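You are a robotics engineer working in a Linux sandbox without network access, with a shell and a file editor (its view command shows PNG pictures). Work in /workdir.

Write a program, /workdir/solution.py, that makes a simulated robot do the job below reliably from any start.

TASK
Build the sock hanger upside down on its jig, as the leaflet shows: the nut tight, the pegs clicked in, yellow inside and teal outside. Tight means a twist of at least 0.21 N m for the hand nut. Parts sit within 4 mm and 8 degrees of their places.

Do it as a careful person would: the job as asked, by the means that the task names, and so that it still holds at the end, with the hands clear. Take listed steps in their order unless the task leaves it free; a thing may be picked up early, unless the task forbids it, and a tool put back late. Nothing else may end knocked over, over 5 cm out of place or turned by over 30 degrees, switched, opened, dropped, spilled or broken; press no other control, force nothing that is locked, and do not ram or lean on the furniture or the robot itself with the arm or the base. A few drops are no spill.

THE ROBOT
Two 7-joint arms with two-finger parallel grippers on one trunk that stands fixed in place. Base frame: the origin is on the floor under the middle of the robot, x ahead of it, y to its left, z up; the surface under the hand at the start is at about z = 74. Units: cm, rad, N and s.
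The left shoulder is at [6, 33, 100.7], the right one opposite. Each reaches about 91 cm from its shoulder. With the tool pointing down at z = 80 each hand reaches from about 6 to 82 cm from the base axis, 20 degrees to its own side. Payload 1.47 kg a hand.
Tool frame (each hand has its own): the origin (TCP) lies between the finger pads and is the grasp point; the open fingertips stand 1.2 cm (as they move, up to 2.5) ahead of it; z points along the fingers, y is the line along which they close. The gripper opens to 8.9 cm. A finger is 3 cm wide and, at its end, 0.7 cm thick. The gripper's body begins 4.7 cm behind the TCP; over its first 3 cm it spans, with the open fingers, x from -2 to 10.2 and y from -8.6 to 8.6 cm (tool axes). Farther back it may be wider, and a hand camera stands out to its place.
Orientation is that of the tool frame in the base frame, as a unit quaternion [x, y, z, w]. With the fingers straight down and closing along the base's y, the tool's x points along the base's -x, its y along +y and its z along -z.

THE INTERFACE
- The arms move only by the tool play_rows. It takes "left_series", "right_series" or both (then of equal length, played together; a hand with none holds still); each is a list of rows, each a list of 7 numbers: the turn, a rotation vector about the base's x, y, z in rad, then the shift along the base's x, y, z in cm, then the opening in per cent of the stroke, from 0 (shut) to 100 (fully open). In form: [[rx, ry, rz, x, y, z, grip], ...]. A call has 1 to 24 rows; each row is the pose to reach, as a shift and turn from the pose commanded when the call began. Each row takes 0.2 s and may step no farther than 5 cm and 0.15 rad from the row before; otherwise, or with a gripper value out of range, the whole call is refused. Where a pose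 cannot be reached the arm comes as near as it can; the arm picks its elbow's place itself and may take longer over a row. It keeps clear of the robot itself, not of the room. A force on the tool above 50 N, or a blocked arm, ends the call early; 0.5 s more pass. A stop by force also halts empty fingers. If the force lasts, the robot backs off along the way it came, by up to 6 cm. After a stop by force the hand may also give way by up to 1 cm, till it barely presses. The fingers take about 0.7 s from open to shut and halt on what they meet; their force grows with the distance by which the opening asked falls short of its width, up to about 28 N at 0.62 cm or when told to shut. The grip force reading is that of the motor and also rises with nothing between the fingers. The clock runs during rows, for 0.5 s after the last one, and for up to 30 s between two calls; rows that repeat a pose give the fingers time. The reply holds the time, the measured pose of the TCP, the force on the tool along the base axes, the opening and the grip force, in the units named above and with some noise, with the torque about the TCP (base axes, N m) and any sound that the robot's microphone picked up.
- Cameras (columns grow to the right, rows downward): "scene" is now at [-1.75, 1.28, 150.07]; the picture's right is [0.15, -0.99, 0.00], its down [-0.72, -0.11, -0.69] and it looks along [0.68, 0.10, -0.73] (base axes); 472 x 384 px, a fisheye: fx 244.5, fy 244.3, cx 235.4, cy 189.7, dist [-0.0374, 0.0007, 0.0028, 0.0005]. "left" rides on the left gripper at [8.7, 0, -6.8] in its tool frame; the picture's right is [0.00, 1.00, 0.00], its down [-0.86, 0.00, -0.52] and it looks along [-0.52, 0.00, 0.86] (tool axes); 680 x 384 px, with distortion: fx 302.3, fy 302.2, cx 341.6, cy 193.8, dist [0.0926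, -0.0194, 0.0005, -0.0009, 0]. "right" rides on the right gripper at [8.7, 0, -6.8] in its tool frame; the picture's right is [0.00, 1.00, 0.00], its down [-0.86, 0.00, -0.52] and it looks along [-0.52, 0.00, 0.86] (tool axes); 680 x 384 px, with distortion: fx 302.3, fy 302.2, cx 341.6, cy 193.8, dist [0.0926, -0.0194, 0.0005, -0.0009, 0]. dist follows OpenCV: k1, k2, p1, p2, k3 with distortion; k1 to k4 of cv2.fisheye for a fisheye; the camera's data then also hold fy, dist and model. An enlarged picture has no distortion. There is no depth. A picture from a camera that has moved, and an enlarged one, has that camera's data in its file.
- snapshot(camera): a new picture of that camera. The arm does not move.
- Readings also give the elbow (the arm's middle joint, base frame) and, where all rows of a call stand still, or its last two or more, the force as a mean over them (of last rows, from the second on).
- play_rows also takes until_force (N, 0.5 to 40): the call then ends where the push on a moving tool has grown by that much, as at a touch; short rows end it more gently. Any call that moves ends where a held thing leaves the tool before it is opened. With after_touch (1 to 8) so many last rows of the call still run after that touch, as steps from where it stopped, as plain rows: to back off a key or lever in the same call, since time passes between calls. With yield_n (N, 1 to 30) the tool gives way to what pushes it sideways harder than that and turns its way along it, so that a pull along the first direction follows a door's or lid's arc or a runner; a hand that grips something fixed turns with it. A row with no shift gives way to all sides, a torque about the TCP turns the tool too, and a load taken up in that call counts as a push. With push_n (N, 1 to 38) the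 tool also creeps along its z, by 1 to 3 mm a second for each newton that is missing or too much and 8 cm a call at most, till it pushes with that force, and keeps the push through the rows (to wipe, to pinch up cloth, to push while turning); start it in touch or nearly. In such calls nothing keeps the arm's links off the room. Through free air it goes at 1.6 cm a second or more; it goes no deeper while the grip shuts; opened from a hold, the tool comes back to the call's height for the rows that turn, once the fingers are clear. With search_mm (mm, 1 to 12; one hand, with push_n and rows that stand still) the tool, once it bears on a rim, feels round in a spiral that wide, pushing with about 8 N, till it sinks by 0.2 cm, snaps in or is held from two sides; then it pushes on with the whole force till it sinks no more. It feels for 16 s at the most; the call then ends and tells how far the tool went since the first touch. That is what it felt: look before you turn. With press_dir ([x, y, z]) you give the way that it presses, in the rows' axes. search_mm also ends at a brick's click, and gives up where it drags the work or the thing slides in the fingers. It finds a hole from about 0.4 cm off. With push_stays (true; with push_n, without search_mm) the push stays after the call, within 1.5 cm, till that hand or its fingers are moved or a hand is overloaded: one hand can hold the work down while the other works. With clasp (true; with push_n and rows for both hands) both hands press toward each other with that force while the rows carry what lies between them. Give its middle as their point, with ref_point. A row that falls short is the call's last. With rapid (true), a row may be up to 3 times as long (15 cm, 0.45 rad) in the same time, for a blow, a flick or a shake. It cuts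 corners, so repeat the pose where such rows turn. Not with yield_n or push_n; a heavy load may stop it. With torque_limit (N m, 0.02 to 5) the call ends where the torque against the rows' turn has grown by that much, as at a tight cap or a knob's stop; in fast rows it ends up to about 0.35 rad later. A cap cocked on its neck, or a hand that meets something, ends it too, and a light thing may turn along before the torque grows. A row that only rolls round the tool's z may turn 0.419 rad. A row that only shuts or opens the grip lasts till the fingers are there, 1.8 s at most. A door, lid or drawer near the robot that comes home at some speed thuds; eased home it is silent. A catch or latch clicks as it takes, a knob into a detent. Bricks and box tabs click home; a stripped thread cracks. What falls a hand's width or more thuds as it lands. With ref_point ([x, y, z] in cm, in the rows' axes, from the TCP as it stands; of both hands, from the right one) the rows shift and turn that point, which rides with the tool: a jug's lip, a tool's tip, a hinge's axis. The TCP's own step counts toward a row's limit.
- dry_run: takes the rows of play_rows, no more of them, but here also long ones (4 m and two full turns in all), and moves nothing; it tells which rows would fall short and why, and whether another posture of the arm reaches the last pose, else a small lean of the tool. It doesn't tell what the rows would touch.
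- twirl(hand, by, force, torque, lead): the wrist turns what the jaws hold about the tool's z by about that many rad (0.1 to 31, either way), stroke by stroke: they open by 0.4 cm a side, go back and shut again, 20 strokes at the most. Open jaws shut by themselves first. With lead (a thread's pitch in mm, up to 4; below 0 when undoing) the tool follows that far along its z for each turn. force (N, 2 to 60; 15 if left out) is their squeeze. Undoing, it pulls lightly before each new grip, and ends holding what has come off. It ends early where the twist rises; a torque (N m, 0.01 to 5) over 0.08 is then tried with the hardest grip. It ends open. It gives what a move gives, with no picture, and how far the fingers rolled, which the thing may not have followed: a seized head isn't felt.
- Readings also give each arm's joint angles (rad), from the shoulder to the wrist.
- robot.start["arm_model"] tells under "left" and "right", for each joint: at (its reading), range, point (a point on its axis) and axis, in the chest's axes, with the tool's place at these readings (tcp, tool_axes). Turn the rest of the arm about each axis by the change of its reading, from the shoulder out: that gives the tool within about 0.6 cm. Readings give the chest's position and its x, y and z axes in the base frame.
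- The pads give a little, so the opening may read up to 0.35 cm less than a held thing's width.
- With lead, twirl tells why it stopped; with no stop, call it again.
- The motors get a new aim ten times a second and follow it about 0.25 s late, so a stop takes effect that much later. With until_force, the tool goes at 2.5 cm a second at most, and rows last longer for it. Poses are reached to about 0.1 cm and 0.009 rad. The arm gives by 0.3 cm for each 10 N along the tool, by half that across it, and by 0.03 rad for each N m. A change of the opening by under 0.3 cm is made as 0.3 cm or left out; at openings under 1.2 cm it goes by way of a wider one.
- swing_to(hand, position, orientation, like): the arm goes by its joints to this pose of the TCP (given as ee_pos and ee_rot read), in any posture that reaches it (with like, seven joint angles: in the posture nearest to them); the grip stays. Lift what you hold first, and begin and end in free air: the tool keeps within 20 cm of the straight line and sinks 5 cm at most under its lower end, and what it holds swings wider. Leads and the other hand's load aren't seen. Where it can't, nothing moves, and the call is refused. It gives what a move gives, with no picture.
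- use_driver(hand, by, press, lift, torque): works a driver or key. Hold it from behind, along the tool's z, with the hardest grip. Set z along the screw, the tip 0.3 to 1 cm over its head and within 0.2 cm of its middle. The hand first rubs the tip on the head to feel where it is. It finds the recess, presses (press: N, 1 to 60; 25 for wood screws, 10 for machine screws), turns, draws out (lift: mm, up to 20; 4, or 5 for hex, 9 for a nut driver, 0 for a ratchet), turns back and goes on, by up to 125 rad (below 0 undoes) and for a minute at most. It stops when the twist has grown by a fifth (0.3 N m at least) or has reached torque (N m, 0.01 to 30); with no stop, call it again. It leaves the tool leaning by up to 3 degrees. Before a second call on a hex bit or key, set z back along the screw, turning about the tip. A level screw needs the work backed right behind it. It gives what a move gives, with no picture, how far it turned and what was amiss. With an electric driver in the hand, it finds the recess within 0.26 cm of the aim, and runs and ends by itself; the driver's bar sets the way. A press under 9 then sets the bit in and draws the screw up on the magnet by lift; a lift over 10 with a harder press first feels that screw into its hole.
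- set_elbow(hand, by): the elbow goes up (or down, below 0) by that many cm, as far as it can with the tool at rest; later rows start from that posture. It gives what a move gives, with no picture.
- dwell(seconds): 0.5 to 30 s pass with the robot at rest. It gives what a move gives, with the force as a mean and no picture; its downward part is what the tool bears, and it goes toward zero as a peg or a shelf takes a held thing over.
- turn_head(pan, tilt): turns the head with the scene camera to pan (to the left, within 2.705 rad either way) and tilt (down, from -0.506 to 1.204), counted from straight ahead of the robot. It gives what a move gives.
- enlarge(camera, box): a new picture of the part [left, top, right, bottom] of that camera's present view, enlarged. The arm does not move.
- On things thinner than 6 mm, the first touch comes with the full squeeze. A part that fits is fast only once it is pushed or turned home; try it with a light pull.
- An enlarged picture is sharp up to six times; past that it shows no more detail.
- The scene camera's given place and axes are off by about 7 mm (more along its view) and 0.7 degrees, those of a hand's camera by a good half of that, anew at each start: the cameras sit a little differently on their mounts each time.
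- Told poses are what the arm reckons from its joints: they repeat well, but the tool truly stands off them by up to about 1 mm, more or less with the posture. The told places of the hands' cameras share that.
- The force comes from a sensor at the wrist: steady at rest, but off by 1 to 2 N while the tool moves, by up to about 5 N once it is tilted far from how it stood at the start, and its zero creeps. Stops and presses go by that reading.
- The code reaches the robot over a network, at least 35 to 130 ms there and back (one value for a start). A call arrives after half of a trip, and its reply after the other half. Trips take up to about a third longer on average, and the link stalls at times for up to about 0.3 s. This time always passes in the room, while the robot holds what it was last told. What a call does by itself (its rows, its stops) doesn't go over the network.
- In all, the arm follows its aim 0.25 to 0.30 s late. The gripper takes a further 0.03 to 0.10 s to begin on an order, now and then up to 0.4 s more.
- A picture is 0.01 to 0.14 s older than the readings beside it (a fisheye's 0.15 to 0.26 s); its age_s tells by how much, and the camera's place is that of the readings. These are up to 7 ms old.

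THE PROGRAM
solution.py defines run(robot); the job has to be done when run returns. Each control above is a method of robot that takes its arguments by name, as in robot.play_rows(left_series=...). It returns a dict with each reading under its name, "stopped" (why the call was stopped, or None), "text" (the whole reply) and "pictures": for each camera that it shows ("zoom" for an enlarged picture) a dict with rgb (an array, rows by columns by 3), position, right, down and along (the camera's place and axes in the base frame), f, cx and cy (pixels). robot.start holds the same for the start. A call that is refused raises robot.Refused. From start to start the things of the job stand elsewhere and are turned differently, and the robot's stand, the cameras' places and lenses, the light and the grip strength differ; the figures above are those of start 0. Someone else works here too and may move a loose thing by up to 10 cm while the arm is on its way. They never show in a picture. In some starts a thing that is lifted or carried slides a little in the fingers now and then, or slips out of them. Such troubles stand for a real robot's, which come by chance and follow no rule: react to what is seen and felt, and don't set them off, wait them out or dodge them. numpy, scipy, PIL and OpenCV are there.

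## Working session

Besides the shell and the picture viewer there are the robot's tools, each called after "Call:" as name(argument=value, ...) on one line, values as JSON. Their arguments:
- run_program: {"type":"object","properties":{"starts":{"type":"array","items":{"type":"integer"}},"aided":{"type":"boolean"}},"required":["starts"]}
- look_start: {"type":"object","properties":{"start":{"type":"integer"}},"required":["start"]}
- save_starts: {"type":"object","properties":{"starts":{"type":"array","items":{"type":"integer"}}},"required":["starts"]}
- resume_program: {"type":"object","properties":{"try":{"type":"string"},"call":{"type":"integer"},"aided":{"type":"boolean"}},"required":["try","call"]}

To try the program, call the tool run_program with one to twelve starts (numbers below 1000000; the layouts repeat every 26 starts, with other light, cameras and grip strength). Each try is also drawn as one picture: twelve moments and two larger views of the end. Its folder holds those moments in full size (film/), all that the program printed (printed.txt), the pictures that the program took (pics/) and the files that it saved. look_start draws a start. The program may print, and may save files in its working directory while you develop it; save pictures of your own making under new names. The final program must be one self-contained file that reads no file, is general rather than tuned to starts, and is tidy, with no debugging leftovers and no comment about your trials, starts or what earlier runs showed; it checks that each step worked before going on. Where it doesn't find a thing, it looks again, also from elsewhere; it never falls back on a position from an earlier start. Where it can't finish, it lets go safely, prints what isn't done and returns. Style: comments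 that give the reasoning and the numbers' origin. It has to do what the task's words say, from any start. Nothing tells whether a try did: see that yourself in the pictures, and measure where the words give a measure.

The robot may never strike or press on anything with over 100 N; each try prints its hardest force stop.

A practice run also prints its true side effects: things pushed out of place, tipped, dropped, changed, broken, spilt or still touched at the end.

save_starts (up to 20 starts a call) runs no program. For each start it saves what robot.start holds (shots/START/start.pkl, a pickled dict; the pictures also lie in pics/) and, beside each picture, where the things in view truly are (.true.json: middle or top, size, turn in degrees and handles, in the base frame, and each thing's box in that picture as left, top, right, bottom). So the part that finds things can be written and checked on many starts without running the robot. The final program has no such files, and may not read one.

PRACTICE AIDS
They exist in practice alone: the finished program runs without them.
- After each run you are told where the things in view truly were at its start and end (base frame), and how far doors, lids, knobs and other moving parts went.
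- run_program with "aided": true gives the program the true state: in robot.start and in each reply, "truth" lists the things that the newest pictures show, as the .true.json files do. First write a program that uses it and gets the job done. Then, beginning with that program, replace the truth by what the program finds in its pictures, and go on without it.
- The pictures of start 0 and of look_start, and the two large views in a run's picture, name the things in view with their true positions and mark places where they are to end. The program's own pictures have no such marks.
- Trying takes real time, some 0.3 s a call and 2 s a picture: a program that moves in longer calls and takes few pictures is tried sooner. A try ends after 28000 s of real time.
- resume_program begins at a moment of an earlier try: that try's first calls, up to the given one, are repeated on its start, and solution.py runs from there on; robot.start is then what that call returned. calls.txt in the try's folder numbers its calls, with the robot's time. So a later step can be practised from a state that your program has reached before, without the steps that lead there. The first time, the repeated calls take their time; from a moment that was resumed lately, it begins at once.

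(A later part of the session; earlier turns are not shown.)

```bash
cd /workdir && cat src/f_spot.py src/g_bench.py
```

```text
# ---------------------------------------------------------------- finding the loose parts in a picture
def ground(view, level, cell):
    """Points on a level, as far as the picture is sharp enough there."""
    height = view.eye[2] - level
    ahead = view.pose[:3, 2] * height / max(-view.pose[2, 2], 0.7)
    return sheet([*(view.eye + ahead)[:2], level], min(1.5 * height, 42), cell)


def peaks(score, least, apart):
    """The places of a score's highest values, at least so many cells apart."""
    found = []
    tops = np.argwhere((score >= least) & (score == cv2.dilate(score, np.ones((5, 5)))))
    for cell in sorted(map(tuple, tops), key=lambda cell: -score[cell]):
        if all(np.hypot(cell[0] - other[0], cell[1] - other[1]) > apart for other in found):
            found.append(cell)
    return found


def likeness(view, kind, pose):
    """About 1 if the picture has the part's colour, or a bar's ends, rings and hole, where this pose puts them; -1 if it has not."""
    if kind is BAR:
        return bar_score(view, pose[None])[0] - 0.35
    points = carry(pose, kind.face)
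    shown = view.shows(points)
    return 2 * view.read(view.tint(kind.tint), points[shown]).mean() - 1 if shown.mean() > 0.25 else 0.0


def looks_like(view, kind, pose):
    return likeness(view, kind, pose) > 0.2


def pixels_for(view, point, length):
    return max(1, round(length * view.focal[0] / np.linalg.norm(point - view.eye)))


def plainly_missing(view, kind, pose):
    """Glare may bleach a face and a pose may be off, so the colour has to be lacking up to 0.8 cm round the whole shape."""
    if kind is BAR:
        return likeness(view, kind, pose) < -0.6
    shape, width = view.cover(kind.at(pose)), 2 * pixels_for(view, pose[:3, 3], 0.8) + 1
    colour = (view.tint(kind.tint) > 0.5) * cv2.dilate(shape, np.ones((width, width))) * (1 - view.hidden)
    return view.shows(carry(pose, kind.face)).mean() > 0.5 and colour.sum() < 0.08 * (shape * (1 - view.hidden)).sum()


def settle(view, kind, pose, span):
    """Fits a part that rests on something level; gives it, or None if it is not there."""
    middle = carry(pose, [kind.middle])[0]
    spin = 0 if kind in (DISC, NUT) else 0.2
    pose, shares = fit([view], kind.edges, pose, [span, span, 0, 0, 0, spin], (span, span / 2.5, 0.12), shift(*middle))
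    return Part(kind, pose, np.linalg.norm(middle - view.eye)) if shares[0] > 0.4 and looks_like(view, kind, pose) else None


def spot_round(view, kind, level):
    """The disc or the nut: a spot of its colour and size, with none of that colour round it."""
    cell, radius = 0.3, kind.high[0]
    points = ground(view, level + (0.4 if kind is DISC else 0.9), cell)
    tint, shown = view.plan(view.tint(kind.tint), points)
    shown = shown.astype(np.float32)
    share = ring_mean(shown, 0, radius / cell)
    score = ring_mean(tint * shown, 0, radius / cell) / np.maximum(share, 0.55) - 2 * ring_mean(tint * shown, radius / cell + 1, radius / cell + 5)
    parts = [settle(view, kind, kind.resting(points[cell], np.eye(4), level), 0.8) for cell in peaks(score, 0.5, 2 * radius / cell)[:2]]
    return [part for part in parts if part]


def overlap(view, part):
    """How well a part's shape covers the patch of its colour round it: what they share, over what either takes up."""
    shape = view.cover(part.pieces())
    patch = view.tint(part.kind.tint) * cv2.dilate(shape, np.ones((15, 15)))
    return (np.minimum(shape, patch) * (1 - view.hidden)).sum() / (np.maximum(shape, patch) * (1 - view.hidden)).sum()


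def spot_pegs(view, kind, level):
    """Pegs that have fallen over: streaks of their colour, tried with the plug at either end, lying flat and on a lever."""
    cell, parts = 0.2, []
    points = ground(view, level + PEG_THICK / 2, cell)
    tint, shown = view.plan(view.tint(kind.tint), points)
    count, labels = cv2.connectedComponents(cv2.morphologyEx(np.uint8((tint > 0.5) & shown), cv2.MORPH_CLOSE, np.ones((4, 4))))
    for label in range(1, count):
        patch = points[labels == label]
        if not 3 < len(patch) * cell ** 2 < 24:      # cm2; a peg covers 7 from straight above, and a socket's ring 0.8
            continue
        axis = np.linalg.svd(patch - patch.mean(0), full_matrices=False)[2][0]
        along = (patch - patch.mean(0)) @ axis
        middle = patch.mean(0) + axis * (along.min() + along.max()) / 2
        turned = [turn(z=np.arctan2(way[1], way[0]) - np.arctan2(lie[1, 2], lie[0, 2])) @ lie for way in (axis, -axis) for lie in kind.lies[::2]]
        trials = [part for part in (settle(view, kind, kind.resting(middle, pose, level), 0.8) for pose in turned) if part]
        parts += [part for part in sorted(trials, key=lambda part: overlap(view, part))[-1:] if overlap(view, part) > 0.55]
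    return parts


def whiteness(view):
    """Bright and not green: the bars stand out in it from the green table, and from the wood, which has little blue."""
    if 'white' not in view.channels:
        view.channels['white'] = view.logs[0] + view.logs[2] - view.logs[1]
    return view.channels['white']


def ridges(view, level):
    """White strips as long as a bar and darker on both sides all along: their middles and headings, best first."""
    cell = 0.3
    points = ground(view, level + BAR_HEIGHT / 2, cell)
    white, shown = view.plan(whiteness(view), points)
    size, length = white.shape[::-1], round(10.5 / cell)
    best, headings = np.zeros(white.shape, np.float32), np.zeros(white.shape)
    for angle in np.arange(36) * np.pi / 36:
        # In the turned plan, a strip with this heading runs down the columns; closing along them fills its holes.
        spin = cv2.getRotationMatrix2D(((size[0] - 1) / 2,) * 2, -np.degrees(angle), 1.0)
        seen = cv2.blur(cv2.warpAffine(shown.astype(np.float32), spin, size), (1, 3)) > 0.99
        strip = cv2.blur(cv2.warpAffine(white, spin, size), (3, 3))
        filled = np.where(seen, cv2.morphologyEx(strip, cv2.MORPH_CLOSE, np.ones((9, 1))), np.nan)
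        strip = np.where(seen, strip, np.nan)
        sides = [np.fmin(np.roll(strip, 5 * side, 1), np.roll(strip, 8 * side, 1)) for side in (-1, 1)]
        ridge = filled - np.fmax(*sides)
        known = np.isfinite(ridge)
        share = cv2.blur(known.astype(np.float32), (1, length))
        score = cv2.erode(np.where(known, ridge, 9).astype(np.float32), np.ones((length, 1))) * share * (share > 0.55)
        score = cv2.warpAffine(score, spin, size, flags=cv2.INTER_NEAREST | cv2.WARP_INVERSE_MAP)
        headings[score > best] = angle
        best = np.maximum(best, score)
    red, _, blue = view.logs
    neutral = abs(cv2.medianBlur(view.plan(red - blue, points)[0], 3)) < 0.4
    return [(points[cell], headings[cell]) for cell in peaks(best * cv2.dilate(neutral.astype(np.float32), np.ones((3, 3))), 0.1, 6)]


def bar_score(view, poses):
    """For each pose, how plainly a bar is there: up to 0.5 for each ring and the hole, half that for each end.

    What is missing counts against it, and what is hidden does not count. A bar that has rolled shows little
    but its ends and perhaps the hole from below, so its ends count double.
    """
    red, green, blue = view.logs

    def values(channel, points, rise=0.0):
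        points = carry(poses, points) + rise * UP
        return np.where(view.shows(points), view.read(channel, points), np.nan)

    def mark(channel, x, radius, z=0.0):
        beside = np.array([x - 1.1, x - 0.9] if x else [0.9, 1.1])[:, None] * X + z * UP
        return np.tanh((values(channel, radius * spokes(8) + [x, 0, z]).mean(-1) - values(channel, beside).mean(-1)) / 0.25)

    # Seen aslant, the bar's own end hides one of the two places beyond it, so the darker one counts.
    white, half = whiteness(view), BAR_HEIGHT / 2
    face = np.fmax.reduce(values(white, grid([1.5, 3, 4.5, 7.5, 9, 10.5], [0], [-half]), half), -1)
    beyond = np.minimum(*[values(white, grid([BAR_FROM - 0.7, BAR_TO + 0.7], [0], [-half]), rise) for rise in (half, -half)])
    ends = np.nansum(np.tanh((face[:, None] - beyond) / 0.25) - 0.5, -1) / 2
    hole = mark(-green, 0, 0.2) - 1.5 * np.maximum(mark(green - red, 0, 0.4) - 0.3, 0)        # dark, and without the teal ring
    marks = np.array([mark(red - blue, SOCKET['yellow'], 0.4), mark(green - red, SOCKET['teal'], 0.4), hole, mark(-green, 0, 0.2, -BAR_HEIGHT)])
    rolled, facing = poses[:, 2, 2] < 0.7, (unit(view.eye - poses[:, :3, 3]) * poses[:, :3, 2]).sum(-1)
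    shown = [(facing > 0.35) | ~rolled] * 3 + [facing < -0.35]
    return np.nansum(np.where(shown, np.minimum(marks - 0.5, 2 * marks - 1), 0), 0) + ends + rolled * (ends + 0.15)


def bar_lies(centres):
    """For frames in a bar's middle with x along it, its poses on each of its sides and either way round; upright ones first."""
    return np.array([centres @ turn(z=end) @ lie @ shift(*-BAR.middle) for lie in BAR.lies for end in (0, np.pi)])


def likeliest_lie(view, pose):
    """A rolled bar's pose as its marks show it; where they do not tell, it stays as it was thought to be."""
    poses = np.array([pose, *bar_lies(pose @ shift(*BAR.middle))])
    return poses[(bar_score(view, poses) + 0.3 * (np.arange(len(poses)) == 0)).argmax()]


def stands_out(view, part):
    """Any pale strip might pass for a rolled bar: it has to be near and in view, with table or wood beside it and not on it."""
    ground, spine = np.maximum(view.tint('table'), view.tint('wood')), carry(part.pose, BAR.spine)
    tints = np.array([view.read(ground, spine + aside * np.cross(UP, part.pose[:3, 0])) for aside in (0, -1.7, -3.5, 1.7, 3.5)])
    beside = tints[1:].mean(1).reshape(2, 2).max(1).min()
    return part.range < 42 and view.shows(spine).mean() > 0.85 and (tints[0] > 0.9).mean() < 0.25 and beside > 0.45


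def spot_bars(view, kind, level):
    parts, trials = [], grid(np.arange(-5, 5.1, 0.2), [-0.5, -0.25, 0, 0.25, 0.5], [-0.05, 0, 0.05])
    for point, angle in ridges(view, level)[:16]:
        if clearance(point[None], [solid for part in parts for solid in part.solids()])[0] < 0.5:
            continue
        lies = bar_lies(shift(*point) @ turn(z=angle) @ shifts(trials * [1, 1, 0]) @ turns(trials[:, 2:] * UP))
        for poses in np.vstack(lies[:2]), np.vstack(lies[2:]):
            score = bar_score(view, poses)
            if score.max() > 0.85:
                part = settle(view, kind, poses[score.argmax()], 0.45)
                parts += [part] if part and (part.upright or stands_out(view, part)) else []
                break
    return parts


def rack_slots():
    """Each hole of the rack in its frame, with the colour of its peg."""
    return [(shift(i * RACK_PITCH[0], j * RACK_PITCH[1]), 'yellow' if j < 0 else 'teal') for j in (-1.5, -0.5, 0.5, 1.5) for i in (-1, 0, 1)]


def spot_rack(view, slots):
    """The likeliest pose of the rack, from those pegs that are still in it and from its board, and the share of them seen there."""
    cell = 0.3
    points = ground(view, PEG_IN_RACK, cell)
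    stands = {}
    for name in PEGS:
        tint = view.tint(name)
        layers = [view.plan(tint, points + z * UP) for z in (2.0, 3.2, 4.4, 5.6, 6.8)]
        stands[name] = cv2.blur(np.mean([layer * shown for layer, shown in layers], 0) ** 2, (3, 3))
    table, shown = view.plan(view.tint('table'), points + (TABLE + RACK_SIZE[2] - PEG_IN_RACK) * UP)
    table = cv2.blur(np.where(shown, table, 0.5).astype(np.float32), (3, 3))
    board = grid([-1, -0.5, 0, 0.5, 1], [-1, 1], [0]), grid([-1, 1], [-0.6, 0, 0.6], [0])
    terms = [(stands[name], slot[:3, 3], 1.0) for slot, name in slots]
    terms += [(table, point * (np.array(RACK_SIZE) / 2 + offset), 0.1 * np.sign(offset)) for point in np.vstack(board) for offset in (-0.7, 1.5)]
    reach = round(13 / cell)
    likely = sum(stands.values()) > 0.4
    if not likely.any():
        return None, 0.0
    low, high = np.maximum(np.argwhere(likely).min(0) - reach, 0), np.argwhere(likely).max(0) + reach
    high = np.minimum(high, len(points))
    padded = {id(image): np.pad(image, reach) for image, _, _ in terms}
    best = (-np.inf, None)
    for angle in np.arange(120) * np.pi / 60:
        score = 0
        for image, point, weight in terms:
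            row, column = np.round(carry(turn(z=angle), [point])[0, :2] / cell).astype(int) + reach
            score = score + weight * padded[id(image)][low[0] + row:high[0] + row, low[1] + column:high[1] + column]
        if score.max() > best[0]:
            best = score.max(), shift(*points[tuple(low + np.unravel_index(score.argmax(), score.shape))]) @ turn(z=angle)
    return best[1], np.mean([looks_like(view, PEGS[name], best[1] @ slot) for slot, name in slots])


def spot(view, kind, level):
    return (spot_bars if kind is BAR else spot_round if kind in (DISC, NUT) else spot_pegs)(view, kind, level)


# ---------------------------------------------------------------- what stands where
BAR_SEATS = [turn(z=k * np.pi / 3) @ shift(PIN_CIRCLE, 0, BAR_HEIGHT) for k in range(6)]
NEEDED = {BAR: 6, DISC: 1, NUT: 1, PEGS['yellow']: 6, PEGS['teal']: 6}          # in the leaflet's order


class Bench:
    """Everything on the table, as it was last seen."""

    def __init__(self, centre, leaflet):
        self.jig, self.hub, self.leaflet = shift(*centre), shift(*centre), leaflet
        self.rack, self.slots = None, rack_slots()
        self.rack_lost = True
        self.loose = []
        self.traces = []                             # places to look at first for what is missing, the last one first
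        self.filled = {kind: set() for kind in NEEDED}
        self.swing = np.zeros(6)                     # each bar's turn about its pin; the ribs leave it 4 degrees either way

    def seat(self, kind, k):
        if kind in (DISC, NUT):
            return self.hub @ shift(z=BAR_HEIGHT + DISC_HEIGHT + NUT_HEIGHT * (kind is NUT))
        bar = self.hub @ BAR_SEATS[k] @ turn(z=self.swing[k])
        return bar if kind is BAR else bar @ shift(SOCKET[kind.tint], 0, -PEG_PLUG)

    def fitted(self, *kinds):
        return [Part(kind, self.seat(kind, k)) for kind in kinds or NEEDED for k in sorted(self.filled[kind])]

    def racked(self):
        return [Part(PEGS[tint], self.rack @ slot) for slot, tint in self.slots] if self.rack is not None else []

    def supply(self, kind):
        return [part for part in self.loose + ([] if self.rack_lost else self.racked()) if part.kind is kind]

    def lacking(self, kind):
        return NEEDED[kind] - len(self.filled[kind])

    def take(self, part):
        self.loose = [other for other in self.loose if other is not part]
        if self.rack is not None:
            self.slots = [(slot, tint) for slot, tint in self.slots if distance(self.rack @ slot, part.pose) > 1e-6]

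    def lay(self, part):
        """Notes a part that has been put down; a peg that stands is in the rack, and a bar falls from an edge onto a side."""
        if part.kind in PEGS.values() and part.upright:
            self.slots.append((inverse(self.rack) @ part.pose, part.kind.tint))
        elif part.kind is BAR:
            level = carry(part.pose, BAR.corners)[:, 2].min()
            self.loose.append(Part(BAR, BAR.resting(part.middle, turn(z=heading(part.pose)) @ BAR.nearest_lie(part.pose), level)))
        else:
            self.loose.append(part)

    def legs(self):
        return [Box(self.jig, (-JIG_LEG[0], y - JIG_LEG[2], TABLE - JIG_TOP), (JIG_LEG[0], y + JIG_LEG[2], -JIG_THICK))
                for y in (-JIG_LEG[1], JIG_LEG[1])]

    def furniture(self):
        """The jig's plate and legs, the hub with its pins and its stud, the leaflet and the rack's board."""
        centre = self.jig[:3, 3]
        solids = [Drum(centre, JIG_RADIUS, JIG_TOP - JIG_THICK, JIG_TOP - 0.15), Drum(centre, RIB_END, JIG_TOP, JIG_TOP + PIN_HEIGHT),
                  Drum(centre, NUT_BORE, JIG_TOP, JIG_TOP + STUD_HEIGHT), Easel(self.leaflet), *self.legs()]
        if self.rack is not None:
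            solids.append(Box(self.rack, BOARD.low, BOARD.high))
        return solids

    def solids(self, but=None):
        parts = [part for part in self.loose + self.racked() + self.fitted() if but is None or distance(part.pose, but.pose) > 1e-6]
        return self.furniture() + [solid for part in parts for solid in part.solids()]

    # ---- what hides what
    def hanger_pieces(self, *kinds):
        return [piece for part in self.fitted(*kinds) for piece in part.pieces()]

    def table_view(self, view):
        """The picture without what the jig, the hanger and the leaflet hide of the table."""
        half = LEAFLET_WIDTH / 2 + 0.7
        leaflet = np.vstack([grid([-0.7, LEAFLET_DEPTH], [-half, half], [0]), grid([LEAFLET_SETBACK - 0.7, LEAFLET_DEPTH], [-half, half], [LEAFLET_HEIGHT])])
        legs = [carry(leg.pose, grid(*zip(-leg.half, leg.half))) for leg in self.legs()]
        return view.behind([carry(self.jig, barrel(JIG_RADIUS, -JIG_THICK, 0, 48)), carry(self.leaflet, leaflet), *legs, *self.hanger_pieces()])

    def plate_view(self, view):
        """The picture without what the hub and the hanger hide of the jig's plate."""
        return view.behind([carry(self.hub, barrel(HUB_RADIUS + 0.2, 0, PIN_HEIGHT)), carry(self.hub, barrel(0.7, 0, STUD_HEIGHT)), *self.hanger_pieces()])

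    # ---- keeping track
    def scan(self, view):
        """Checks the known loose parts that this picture should show, forgets those that have gone, and adds new ones."""
        levels = [level for level in (TABLE, JIG_TOP) if view.eye[2] > level + 4]
        if JIG_TOP in levels:
            self.notice_spin(view)
        table = self.table_view(view)
        self.scan_rack(table)
        table, plate = table.behind([piece for part in self.racked() for piece in part.pieces()]), self.plate_view(view)
        # A fallen peg is told by its colour alone, and may lie across the hanger.
        over = view.behind(self.hanger_pieces(*PEGS.values()), pixels_for(view, self.jig[:3, 3], 0.5))

        def seen(kind, level):
            return table if level < JIG_TOP else over if kind in PEGS.values() else plate

        for part in list(self.loose):
            there = seen(part.kind, part.middle[2])
            close = np.linalg.norm(part.middle - view.eye) < max(part.range, 40) and view.eye[2] > part.middle[2] + 3.5
            if close and there.shows(carry(part.pose, part.kind.face)).mean() > 0.5:
                self.loose.remove(part)
                pose = likeliest_lie(there, part.pose) if part.kind is BAR and not part.upright else part.pose
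                again = None if part.kind in PEGS.values() else settle(there, part.kind, pose, 0.7)
                self.loose += [again] if again else []
        for kind in NEEDED:
            fallen = not self.rack_lost and len(self.supply(kind)) < self.lacking(kind)
            for level in levels if (fallen if kind in PEGS.values() else self.lacking(kind)) else ():
                there = seen(kind, level).behind([piece for part in self.loose if part.kind is kind for piece in part.pieces()])
                for part in spot(there, kind, level):
                    self.add(self.bed(there, part))

    def bed(self, view, part):
        """A part is sighted as if on the bare table or plate; this lifts it, along the line of sight, onto what it lies on."""
        middle, spine, solids = part.middle, carry(part.pose, part.kind.spine), self.solids(but=part)
        if part.kind in (DISC, NUT) or clearance(spine, solids).min() > 0.1 or clearance(spine, self.legs()).min() < 0.1:
            return part
        rise, tilt = grid(np.arange(0, 3.5, 0.15), sorted(np.linspace(-0.45, 0.45, 13), key=abs)).T
        poses = (shifts(middle + rise[:, None] * (view.eye - middle) / (view.eye - middle)[2])
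                 @ turns(tilt[:, None] * unit(np.cross(UP, spine[-1] - spine[0]))) @ shift(*-middle) @ part.pose)
        clear = clearance(carry(poses, part.kind.spine), solids).min(-1) > 0.45
        return clear.any() and settle(view, part.kind, poses[clear.argmax()], 0.7) or part

    def add(self, part):
        """Takes up a new sighting if a part can lie there; where there are too many, the oldest sighting is stale."""
        away = np.linalg.norm((part.middle - self.jig[:3, 3])[:2])
        if away > (JIG_RADIUS if part.middle[2] > JIG_TOP else 62) or clearance(part.middle[None], self.furniture())[0] < 0.2:
            return
        self.loose = [other for other in self.loose if np.linalg.norm(other.middle - part.middle) > 1.5] + [part]
        if len(self.supply(part.kind)) > self.lacking(part.kind):
            self.loose.remove(next(other for other in self.loose if other.kind is part.kind))

    def scan_rack(self, view):
        """Follows the rack, looks for it anew if it is not where it was, and strikes off pegs that have left it."""
        if not self.slots:
            return
        if self.rack is not None and np.linalg.norm(self.rack[:3, 3] - view.eye) < 45 and view.shows(carry(self.rack, 4 * spokes(12))).mean() > 0.5:
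            self.rack_lost = not self.fit_rack(view)
            if self.rack_lost:
                self.traces.append(self.rack[:3, 3])
            for part in () if self.rack_lost else self.racked():
                if plainly_missing(view, part.kind, part.pose):
                    self.take(part)
                    self.traces.append(part.middle)
        if self.rack_lost:
            rack, share = spot_rack(view, self.slots)
            if share > 0.8:
                self.rack, self.rack_lost = rack, False
                self.fit_rack(view)
            elif share > 0.2:
                self.traces.append(rack[:3, 3])

    def fit_rack(self, view):
        """Tells whether the rack is about where it was, by its pegs or its board, and if so takes in where exactly."""
        pegs = [(slot, PEGS[tint]) for slot, tint in self.slots if view.shows(carry(self.rack @ slot, PEGS[tint].face)).mean() > 0.7]

        def edges(view, pose):
            return [kind.outline(view, pose @ slot).moved(slot) for slot, kind in pegs]

        rack, _ = fit([view], edges, self.rack, [0.5, 0.5, 0, 0, 0, 0.04], (0.6, 0.25, 0.12))
        if sum(looks_like(view, kind, rack @ slot) for slot, kind in pegs) > 0.7 * len(pegs):
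            self.rack = rack
            return True
        board = view.behind([piece for part in self.racked() for piece in part.pieces()])
        return fit([board], BOARD.edges, self.rack, [0.1, 0.1, 0, 0, 0, 0.01], (0.4, 0.25))[1][0] > 0.6

    def notice_spin(self, view):
        """The hub spins at a touch. Each point that is shown votes for the heading that puts a bar on a white strip."""
        bars = [inverse(self.hub) @ self.seat(BAR, k) for k in self.filled[BAR]]
        if not bars:
            return
        view, angles = view.behind(self.hanger_pieces(DISC, NUT, *PEGS.values())), np.linspace(-0.5, 0.5, 101)
        along = np.r_[np.arange(0.8, 5, 0.5), np.arange(6.8, 11, 0.5)]                    # not on the hole and the rings
        tracks = np.array([carry(self.hub @ turns(angles[:, None] * UP), np.vstack([carry(bar, grid(along, [y], [z])) for bar in bars]))
                           for y, z in ((0, 0), (-1.6, -0.7), (1.6, -0.7))])
        white = view.read(whiteness(view), tracks)
        votes = ((np.clip(white[0] - white[1:].max(0), 0, 0.25) * 8 - 1) * view.shows(tracks).all(0)).sum(1)
        votes = gaussian_filter1d(votes, 3, mode='nearest')
        if votes.max() > max(votes[50], 0) + 8:
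            self.hub = self.hub @ turn(z=angles[votes.argmax()])

    def confirm(self, view, kind, k):
        """Tells whether the picture settles that the part is on its seat or is not; if it is not, the seat counts as free."""
        pose = self.seat(kind, k)
        ring = [carry(pose, barrel(RING_RADIUS + 0.4, PEG_PLUG, PEG_PLUG))] if kind in PEGS.values() else []      # it has the peg's colour
        if plainly_missing(view.behind(ring), kind, pose):
            self.filled[kind].remove(k)
            self.traces.append(pose[:3, 3])
        return k not in self.filled[kind] or looks_like(view, kind, pose)

    def follow_hub(self, view):
        """Measures the hub anew, by its rim and by the bars on it: it spins at a touch, and has a millimetre of play.

        The disc hides the ribs, so the hub's heading is taken to be the one that most bars agree on.
        Gives how much too high the hub seemed to be.
        """
        self.notice_spin(view)
        bars = {k: inverse(self.hub) @ self.seat(BAR, k) for k in self.filled[BAR]}
        rim_view, bar_view = view.behind(self.hanger_pieces()), view.behind(self.hanger_pieces(DISC, NUT, *PEGS.values()))

        def bar_edges(view, pose):
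            found = [BAR.outline(view, pose), *RINGS.values()]
            return [edge.only(bar_view.shows(carry(pose, edge.points)) & (edge.points[:, 0] > 2.5)) for edge in found]

        def edges(view, pose):
            return [edge.moved(bar) for bar in bars.values() for edge in bar_edges(view, pose @ bar)] + rims(rim_view, pose)

        hub, _ = fit([view], edges, self.jig @ turn(z=heading(self.hub)), [0.2, 0.2, 0.12, 0, 0, 0.05 if bars else 0], (0.5, 0.2, 0.12))
        for k, bar in bars.items():
            if (bar_edges(view, hub @ bar)[0].points[:, 0] > 6).sum() >= 8:
                pose, shares = fit([view], bar_edges, hub @ bar, [0, 0, 0, 0, 0, 0.04], (0.7, 0.25, 0.12))
                self.swing[k] += heading(inverse(hub @ bar) @ pose) * (shares[0] > 0.6)
        common = np.median(self.swing[list(bars)]) if bars else 0.0
        self.swing[list(bars)] -= common
        # A turn of the hub moves a bar's outer half a third more than the same turn about its pin.
        self.hub = shift(z=JIG_TOP - hub[2, 3]) @ hub @ turn(z=0.75 * common)
        return hub[2, 3] - JIG_TOP
```

```bash
cd /workdir && cat src/h_plan.py
```

```text
# ---------------------------------------------------------------- how to take a part and where to put it
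APPROACH = 4.5                                       # from here the camera has the whole part between the open fingers
HOVER = {BAR: 3.2, DISC: 5.0, NUT: 3.6, **dict.fromkeys(PEGS.values(), 3.2)}

# Plain grasps come before awkward ones; at last those are tried whose lean and swing lie between the usual steps.
TIERS = [(2.0, 0, 0), (4.0, 0, 0), (6.0, 0, 0)] + [(np.inf, *between) for between in grid([0, -0.05, 0.05], [0, -0.05, 0.05])]

Grasp = namedtuple('Grasp', 'tool held width opening cost')       # held is the part's pose in the tool frame
Target = namedtuple('Target', 'seat pose cost')                   # seat is None for a place to rest and take it anew
Plan = namedtuple('Plan', 'hand part grasp way_out target')


def grasps(part, dearest, more_lean=0.0, more_swing=0.0):
    """The ways to take a part with the fingers closing level, up to a cost, as a Grasp of arrays.

    A leaning tool holds with the lower corner of its fingertips. Beside the jig's rim or at the end of the arm's reach
    a part is held off the pads' middle (by side), or taken askew (by swing), so that the closing fingers turn it square.
    """
    kind, found = part.kind, []
    leans, swings = 0.15 * np.arange(-7, 8), 0.15 * (np.zeros(1) if kind in (DISC, NUT) else np.arange(-6, 7))
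    ways = grid(leans + more_lean, (0, np.pi), swings + more_swing, (1.7, 1.0), [0] if kind is BAR else np.arange(-3, 4) * 0.42)
    costs = abs(ways) @ [1.5, 0, 4, 0, 1.5] + 2 * (ways[:, 2] != 0) + 1.2 * (1.7 - ways[:, 3])
    floor = carry(part.pose, kind.corners)[:, 2].min()
    for point, axis, width, bite, cost in kind.pinches:
        point, across = carry(part.pose, [point])[0], part.pose[:3, :3] @ axis
        if abs(across[2]) > 0.35:
            continue
        down = unit(across * across[2] - UP)
        frame = np.eye(4)
        frame[:3, :3] = np.column_stack([np.cross(across, down), across, down])
        # Where the pinched point lies on the 3 cm wide pad: off its middle, and in from its tip.
        bite, sine, cosine = min(bite, point[2] - floor - 0.28), np.sin(ways[:, 0]), np.cos(ways[:, 0])
        off = np.sign(sine) * np.maximum(np.minimum(3 * abs(sine), 1.0), 1.5 - (bite - 0.1 * cosine) / (abs(sine) + 1e-6)) + ways[:, 4]
        depth = (bite - 1.5 * abs(sine) + off * sine) / cosine
        fits = (abs(off) < 1.3) & (depth > 0.08) & (cost + costs < dearest)
        if not fits.any():
            continue
        lean, flip, swing, spare, _ = ways[fits].T
        square = frame @ turns(flip[:, None] * UP) @ turns(lean[:, None] * Y) @ shifts(
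            np.column_stack([off[fits], 0 * lean, depth[fits] - tip_ahead(width)]))
        found.append(Grasp(shift(*point) @ turns(swing[:, None] * UP) @ square, inverse(shift(*point) @ square) @ part.pose,
                           np.full(len(lean), width), width / np.cos(swing) + 2.4 * abs(np.tan(swing)) + spare, cost + costs[fits]))
    return Grasp(*map(np.concatenate, zip(*found))) if found else None


def seats(bench, kind, shoulder):
    """The free seats. Round parts go on at any spin, and pegs best with their levers along the bar, as in the leaflet.

    Those far from the shoulder are filled first, while there is still a choice among the parts.
    """
    targets = []
    for k in range(NEEDED[kind]):
        for spin in ([0] if kind is BAR else np.arange(12) * np.pi / 6) if k not in bench.filled[kind] else ():
            pose = bench.seat(kind, k) @ turn(z=spin)
            far = max(0, np.linalg.norm((carry(pose, [kind.middle])[0] - shoulder)[:2]) - 64)
            targets.append(Target(k, pose, 5.0 * (kind in PEGS.values() and abs(np.sin(spin)) > 0.1) - 0.2 * far))
    return targets


def free_places(bench, kind, poses, cost, gap):
    """Targets at those poses that the part can come down on with this gap to everything but what it is to rest on."""
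    solids, rises = bench.solids(), np.arange(gap + 1, 9)[:, None, None] * UP
    return [Target(None, pose, cost) for pose in poses if clearance(carry(pose, kind.skin) + rises, solids).min() > gap]


def between_bars(bench, kind, radius, turned):
    """Poses on the jig's plate in each gap between the bars' seats where nothing lies, turned so from the outward direction."""
    gaps = [bench.jig @ turn(z=heading(bench.hub) + (k + 0.5) * np.pi / 3) @ shift(radius) for k in range(6)]
    return [kind.resting(gap[:3, 3], turn(z=heading(gap)) @ pose, JIG_TOP) for gap in gaps
            if all(np.linalg.norm(part.middle - gap[:3, 3]) > 5 for part in bench.loose) for pose in turned]


def rests(bench, kind):
    """The rack's empty holes for a peg; for the other parts, places on the jig's plate, which both hands reach."""
    if kind in PEGS.values():
        holes = [hole for hole, _ in rack_slots() if all(distance(hole, taken) > 1 for taken, _ in bench.slots)]
        return free_places(bench, kind, [bench.rack @ hole @ turn(z=spin) for hole in holes for spin in np.arange(12) * np.pi / 6], 6.0, 1.0)
    spins = [turn(z=spin) for spin in np.arange(0, 2 * np.pi, np.pi if kind is BAR else np.pi / 3)]
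    return [Target(None, pose, 6.0) for pose in between_bars(bench, kind, 12.3 if kind is BAR else 11.3, spins)]


def tipping_places(bench, bar):
    """For a bar that has rolled: set down on an edge, 1.07 rad back toward upright, it falls the rest of a quarter turn.

    It would fall back from less than 0.86 rad. Its held end and the lower finger have to be beyond the plate's rim.
    """
    roll = np.arctan2(bar.pose[2, 1], bar.pose[2, 2])
    rolls = [angle - 1.07 * np.sign(angle) for angle in (roll, roll - 2 * np.pi * np.sign(roll)) if abs(angle) < np.pi + 0.5]
    return [Target(None, pose, 6.0) for pose in between_bars(bench, BAR, 13.2, [turn(z=end) @ turn(x=roll) for end in (0, np.pi) for roll in rolls])]


def clearings(bench, kind, pose):
    """Free places on the table on both sides of the jig, for a part to lie there on the side that is undermost in this pose."""
    lie = kind.nearest_lie(pose)
    poses = [kind.resting(bench.jig[:2, 3] + offset, turn(z=spin) @ lie, TABLE)
             for offset in grid([-8, -2, 4, 10], [-38, -32, -26, 26, 32, 38]) for spin in np.arange(8) * np.pi / 4]
    solids = bench.solids()
    return [Target(None, pose, 9.0) for pose in poses if clearance(carry(pose, kind.skin) + 4 * UP, solids).min() > 4]


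def hold_cost(kind, held):
    """How ill each hold suits the part's seat."""
    tool = inverse(held)
    if kind is BAR:
        # Held far from its hole, a bar turns in the fingers when it meets the pin. The camera sees most from the hole's side.
        tips = carry(tool, [(0, 0, tip_ahead(BAR_WIDTH))])[..., 0, 0]
        return np.where(tips > 9, np.inf, 0.8 * (tool[..., 0, 0] > 0))
    if kind is NUT:
        # The wrist turns it about the tool's axis.
        return np.where((tool[..., 2, 2] > -np.cos(0.07)) | (np.linalg.norm(held[..., :2, 3], axis=-1) > 0.4), np.inf, 0)
    if kind is DISC:
        return np.zeros(held.shape[:-2])
    return np.where(carry(tool, [(0, 0, tip_ahead(PEG_THICK))])[..., 0, 2] < 2.8, np.inf, 0)       # a peg is pushed home by its jaws


def reach_cost(slack):
    """The arm follows to within 0.1 cm of full stretch, but grows soft in the last half cm."""
    return np.where(slack > 0.12, 0.3 * np.maximum(0, 4 - slack) + 8 * np.maximum(0, 0.7 - slack), np.inf)


def put_costs(hand, kind, tools, helds, targets):
    """What it costs to bring each hold from its tool pose to each target; infinite where the arm does not reach."""
    ends = np.array([target.pose for target in targets]) @ inverse(helds)[:, None]
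    slack = np.minimum(hand.slack(ends), hand.slack(shift(z=HOVER[kind] + 3) @ ends))
    costs = np.array([target.cost for target in targets]) + reach_cost(slack - 0.3) + hand.effort(tools[:, None], ends)
    costs += np.where([target.seat is not None for target in targets], hold_cost(kind, helds)[:, None], 0)
    return np.where(ends[..., 2, 2] < -0.42, costs, np.inf)


def tips_over(tool):
    """Whether one finger is under the part, as when a bar is set on its edge."""
    return abs(tool[2, 1]) > 0.7


def release_opening(tool, width):
    return width + (2.4 if tips_over(tool) else 1.2)


def can_put(hand, held, width, target, solids, least=0.0):
    """Whether the hand has room to come down on the target and to open there."""
    tool = target.pose @ inverse(held)
    return hand.room(shifts(np.array([0, 1.5, 3, 5, 8])[:, None] * UP) @ tool, release_opening(tool, width), solids).min() > least


def way_out(hand, part, grasp, solids):
    """The poses by which hand and part get to where they can rise freely, as from under the jig's rim; None if there are none."""
    if hand.room(grasp.tool @ shifts(np.linspace(-APPROACH, 0, 4)[:, None] * UP), grasp.opening, solids).min() < 0:
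        return None
    load = carry(grasp.tool @ grasp.held, part.kind.skin)
    racked = part.kind in PEGS.values() and part.upright
    first = UP * (PEG_PLUG + 0.25 if racked else 0.3)
    gap = clearance(load + first, solids).min()
    if gap < 0.1 and np.linalg.norm(turn_between(grasp.tool @ grasp.held, part.pose)) > 0.01:
        return None                                  # the closing fingers would turn it against something
    backs = [-far * grasp.tool[:3, 2] for far in (3, 6, 9)]
    for aside in [UP, 2.5 * UP] + backs + [far * ray + rise * UP for far in (1.5, 3, 5, 8, 11) for rise in (1.5, 3.5) for ray in spokes(12)]:
        offsets = first + np.vstack([line(0 * UP, aside), aside + line(UP, 8 * UP)])
        gaps, path = clearance(load + offsets[:, None], solids).min(1), shifts(offsets) @ grasp.tool
        if gaps.min() > min(gap - 0.02, 0.35) and gaps[-9:].min() > 0.6 and hand.slack(path).min() > 0:
            room = hand.room(path, grasp.width, solids)
            tight = np.flatnonzero(room[-8:] < 0.3)
            if room.min() > 0:
                return [path[0], path[-9], *path[-8:][tight[-1:]]]
    return None


def hidden_share(eyes, points, solids):
    """For each eye, the share of the points that the solids hide from it."""
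    return (clearance(np.linspace(points + 0.5 * UP, eyes[..., None, :], 25)[1:], solids).min(0) < 0.1).mean(-1)


def nearest_shoulder(hands, parts):
    return min((hand.shoulder for hand in hands), key=lambda shoulder: sum(np.linalg.norm(part.middle - shoulder) for part in parts))


def open_grasps(part, tier, solids):
    """The grasps of a tier, less those that a few of the hand's points already rule out."""
    grasp = grasps(part, *tier)
    if grasp is None:
        return None
    openings, free = grasp.opening.round(1), np.zeros(len(grasp.cost), bool)
    for opening in np.unique(openings):
        free[openings == opening] = clearance(carry(grasp.tool[openings == opening], hand_points(opening)[0][::7]), solids).min(-1) > 0.2
    return Grasp(*(field[free] for field in grasp)) if free.any() else None


def plan_transfer(bench, hands, parts, targets, tier, shunned=(), useful=lambda target: True):
    """The cheapest way to take one of the parts to one of the useful targets, or None.

    Reach is weighed for all ways at once; room takes longer and is checked in the order of cost.
    Tool poses near the shunned ones have failed before.
    """
    ways, solids = [], {part: bench.solids(but=part) for part in parts}
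    for part in parts if targets else ():
        grasp = open_grasps(part, tier, solids[part])
        for hand in hands if grasp else ():
            slack = np.min([hand.slack(tool) for tool in (grasp.tool, grasp.tool @ shift(z=-APPROACH), shift(z=8) @ grasp.tool)], 0)
            cost = grasp.cost + reach_cost(slack) + hand.effort(hand.pose, grasp.tool) + 0.6 * hand.parked
            for pose in shunned:
                cost = cost + 2 * np.exp(-((grasp.tool - pose)[:, :3] ** 2 * [4, 4, 4, 0.1]).sum((1, 2)))
            reached = np.argsort(cost)[:min((cost < tier[0] + 3).sum(), 1500)]
            costs = cost[reached, None] + put_costs(hand, part.kind, grasp.tool[reached], grasp.held[reached], targets)
            ways += [(row.min(), hand, part, Grasp(*(field[k] for field in grasp)), row) for k, row in zip(reached, costs)]
    best = (np.inf, None)
    for least, hand, part, grasp, row in sorted(ways, key=lambda way: way[0]):
        if least >= best[0]:
            break
        out = way_out(hand, part, grasp, solids[part])
        if out and hidden_share((grasp.tool @ shift(z=-APPROACH) @ hand.mount)[:3, 3], carry(part.pose, part.kind.face), solids[part]) > 0.5:
            row = row + 3                            # the last look would not show the part
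        for index in np.argsort(row) if out else ():
            if row[index] < best[0] and can_put(hand, grasp.held, grasp.width, targets[index], solids[part]) and useful(targets[index]):
                best = row[index], Plan(hand, part, grasp, out, targets[index])
    return best[1]


def leads_on(bench, hands, kind, tier, onward):
    """A test of whether a part that is put on a target can be taken from there to one of the onward(part) targets."""
    verdicts = {}

    def useful(target):
        key, part = target.pose.tobytes(), Part(kind, target.pose)
        if key not in verdicts:
            verdicts[key] = target.seat is not None or plan_transfer(bench, hands, [part], onward(part), tier)
        return verdicts[key]

    return useful


def plan_next(bench, hands, parts, shunned):
    """For each tier of grasps the direct way comes before the one by a resting place; a clearing is the last resort."""
    kind = parts[0].kind
    goals, stops = seats(bench, kind, nearest_shoulder(hands, parts)), rests(bench, kind)
    rolled = [part for part in parts if kind is BAR and not part.upright]
    to_seat = leads_on(bench, hands, kind, TIERS[0], lambda part: goals)
    to_stop = leads_on(bench, hands, kind, (8.0, 0, 0), lambda part: tipping_places(bench, part) if kind is BAR and not part.upright else goals + stops)
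    for tier in TIERS:
        plan = plan_transfer(bench, hands, parts, goals, tier, shunned) or plan_transfer(bench, hands, parts, stops, tier, shunned, to_seat)
        for part in rolled:
            plan = plan or plan_transfer(bench, hands, [part], tipping_places(bench, part), tier, shunned)
        for part in parts if tier[0] == np.inf else ():
            plan = plan or plan_transfer(bench, hands, [part], clearings(bench, kind, part.pose), tier, shunned, to_stop)
        if plan:
            return plan
    return None


def plan_drag(bench, hands, part):
    """For a lying part that no grasp gets at: a hand, its pose with the shut fingertips on the part, and the way to draw it.

    A leaning tool bears with the lower edge of its fingertips. The best way ends with most free space over and round the part.
    """
    solids, spine, skin = bench.solids(but=part), carry(part.pose, part.kind.spine), carry(part.pose, part.kind.skin)
    ways = np.vstack([far * spokes(12) for far in (2.5, 5, 8)])
    paths = np.linspace(0 * ways, ways, 9, axis=1)
    gaps = clearance(skin + 0.4 * UP + paths[:, :, None], solids).min(-1)
    space = np.minimum(clearance(spine + ways[:, None, None] + np.arange(2, 12, 2)[:, None, None] * UP, solids), 4).mean((1, 2))
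    stays = np.linalg.norm((part.middle + ways - bench.jig[:3, 3])[:, :2], axis=1) < (JIG_RADIUS - 1.5 if part.middle[2] > JIG_TOP else 45)
    costs = np.where((gaps.min(1) > np.minimum(gaps[:, 0] - 0.1, 0.2)) & stays, 0.04 * np.linalg.norm(ways, axis=1) - space, np.inf)
    lean, spin = grid([0, 0.25, -0.25, 0.5, -0.5, 0.75, -0.75, 1.0, -1.0], np.arange(12) * np.pi / 6).T
    tips = turns(spin[:, None] * UP) @ FINGERS_DOWN @ turns(lean[:, None] * Y) @ shifts(np.outer(1.4 * np.sign(lean), X) - tip_ahead(0) * UP)
    points = sorted(spine[1:-1:2] + (skin[:, 2].max() - part.middle[2]) * UP, key=lambda point: np.linalg.norm(point - part.middle))
    tools = np.array([shift(*point) @ tip for tip in tips for point in points])
    for hand in sorted(hands, key=lambda hand: np.linalg.norm(hand.shoulder - part.middle)):
        free = [tool for tool in tools[np.minimum(hand.slack(tools), hand.slack(tools @ shift(z=-APPROACH))) > 1]
                if hand.room(tool @ shifts(np.linspace(-APPROACH, 0, 3)[:, None] * UP), 0, solids).min() > 0]
        for k in np.argsort(costs)[:min(np.isfinite(costs).sum(), 12)]:
            for tool in free:
                path = shifts(np.vstack([paths[k], ways[k] + 3 * UP])) @ tool
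                if hand.slack(path).min() > 0.5 and hand.room(path, 0, solids).min() > 0:
                    return hand, tool, ways[k]
    return None


def plan_put(bench, hand, kind, held, targets, useful=lambda target: True):
    """The best target for what the hand holds as it does now, or None; the fingers' gap may be used up for that."""
    costs = put_costs(hand, kind, hand.pose[None], held[None], targets)[0] if targets else []
    reached, solids = [targets[k] for k in np.argsort(costs) if np.isfinite(costs[k])], bench.solids()
    return next((target for target in reached if can_put(hand, held, hand.span, target, solids, -0.22) and useful(target)), None)


def vantage(bench, hands, points, far):
    """A hand and a tool pose from which its camera sees most of the points past the jig and the leaflet, from this far."""
    tilt, bearing, roll = grid([0.1, 0.35, 0.6, 0.85], np.arange(12) * np.pi / 6, np.arange(12) * np.pi / 6).T
    # The fingers hide the lower third of the picture, so the camera aims 0.15 rad under the points.
    cameras = (shift(*points.mean(0)) @ turns(bearing[:, None] * UP) @ turns(tilt[:, None] * Y) @ turns(roll[:, None] * UP)
               @ shift(z=far) @ turn(x=np.pi - 0.15))
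    hidden = hidden_share(cameras[:, :3, 3], points, bench.furniture())
    ways = []
    for hand in hands:
        tools = cameras @ inverse(hand.mount)
        costs = 5 * hidden + tilt + (1 + tools[:, 2, 2]) * 3 + 2 * hand.effort(hand.pose, tools) + 0.3 * hand.parked
        ways += [(cost, hand, tool) for cost, tool, slack in zip(costs, tools, hand.slack(tools)) if slack > 2 and tool[2, 2] < -0.65]
    solids = bench.solids()
    for _, hand, tool in sorted(ways, key=lambda way: way[0]):
        if hand.room(tool[None], STROKE, solids)[0] > 2.5:
            return hand, tool
    return None, None
```

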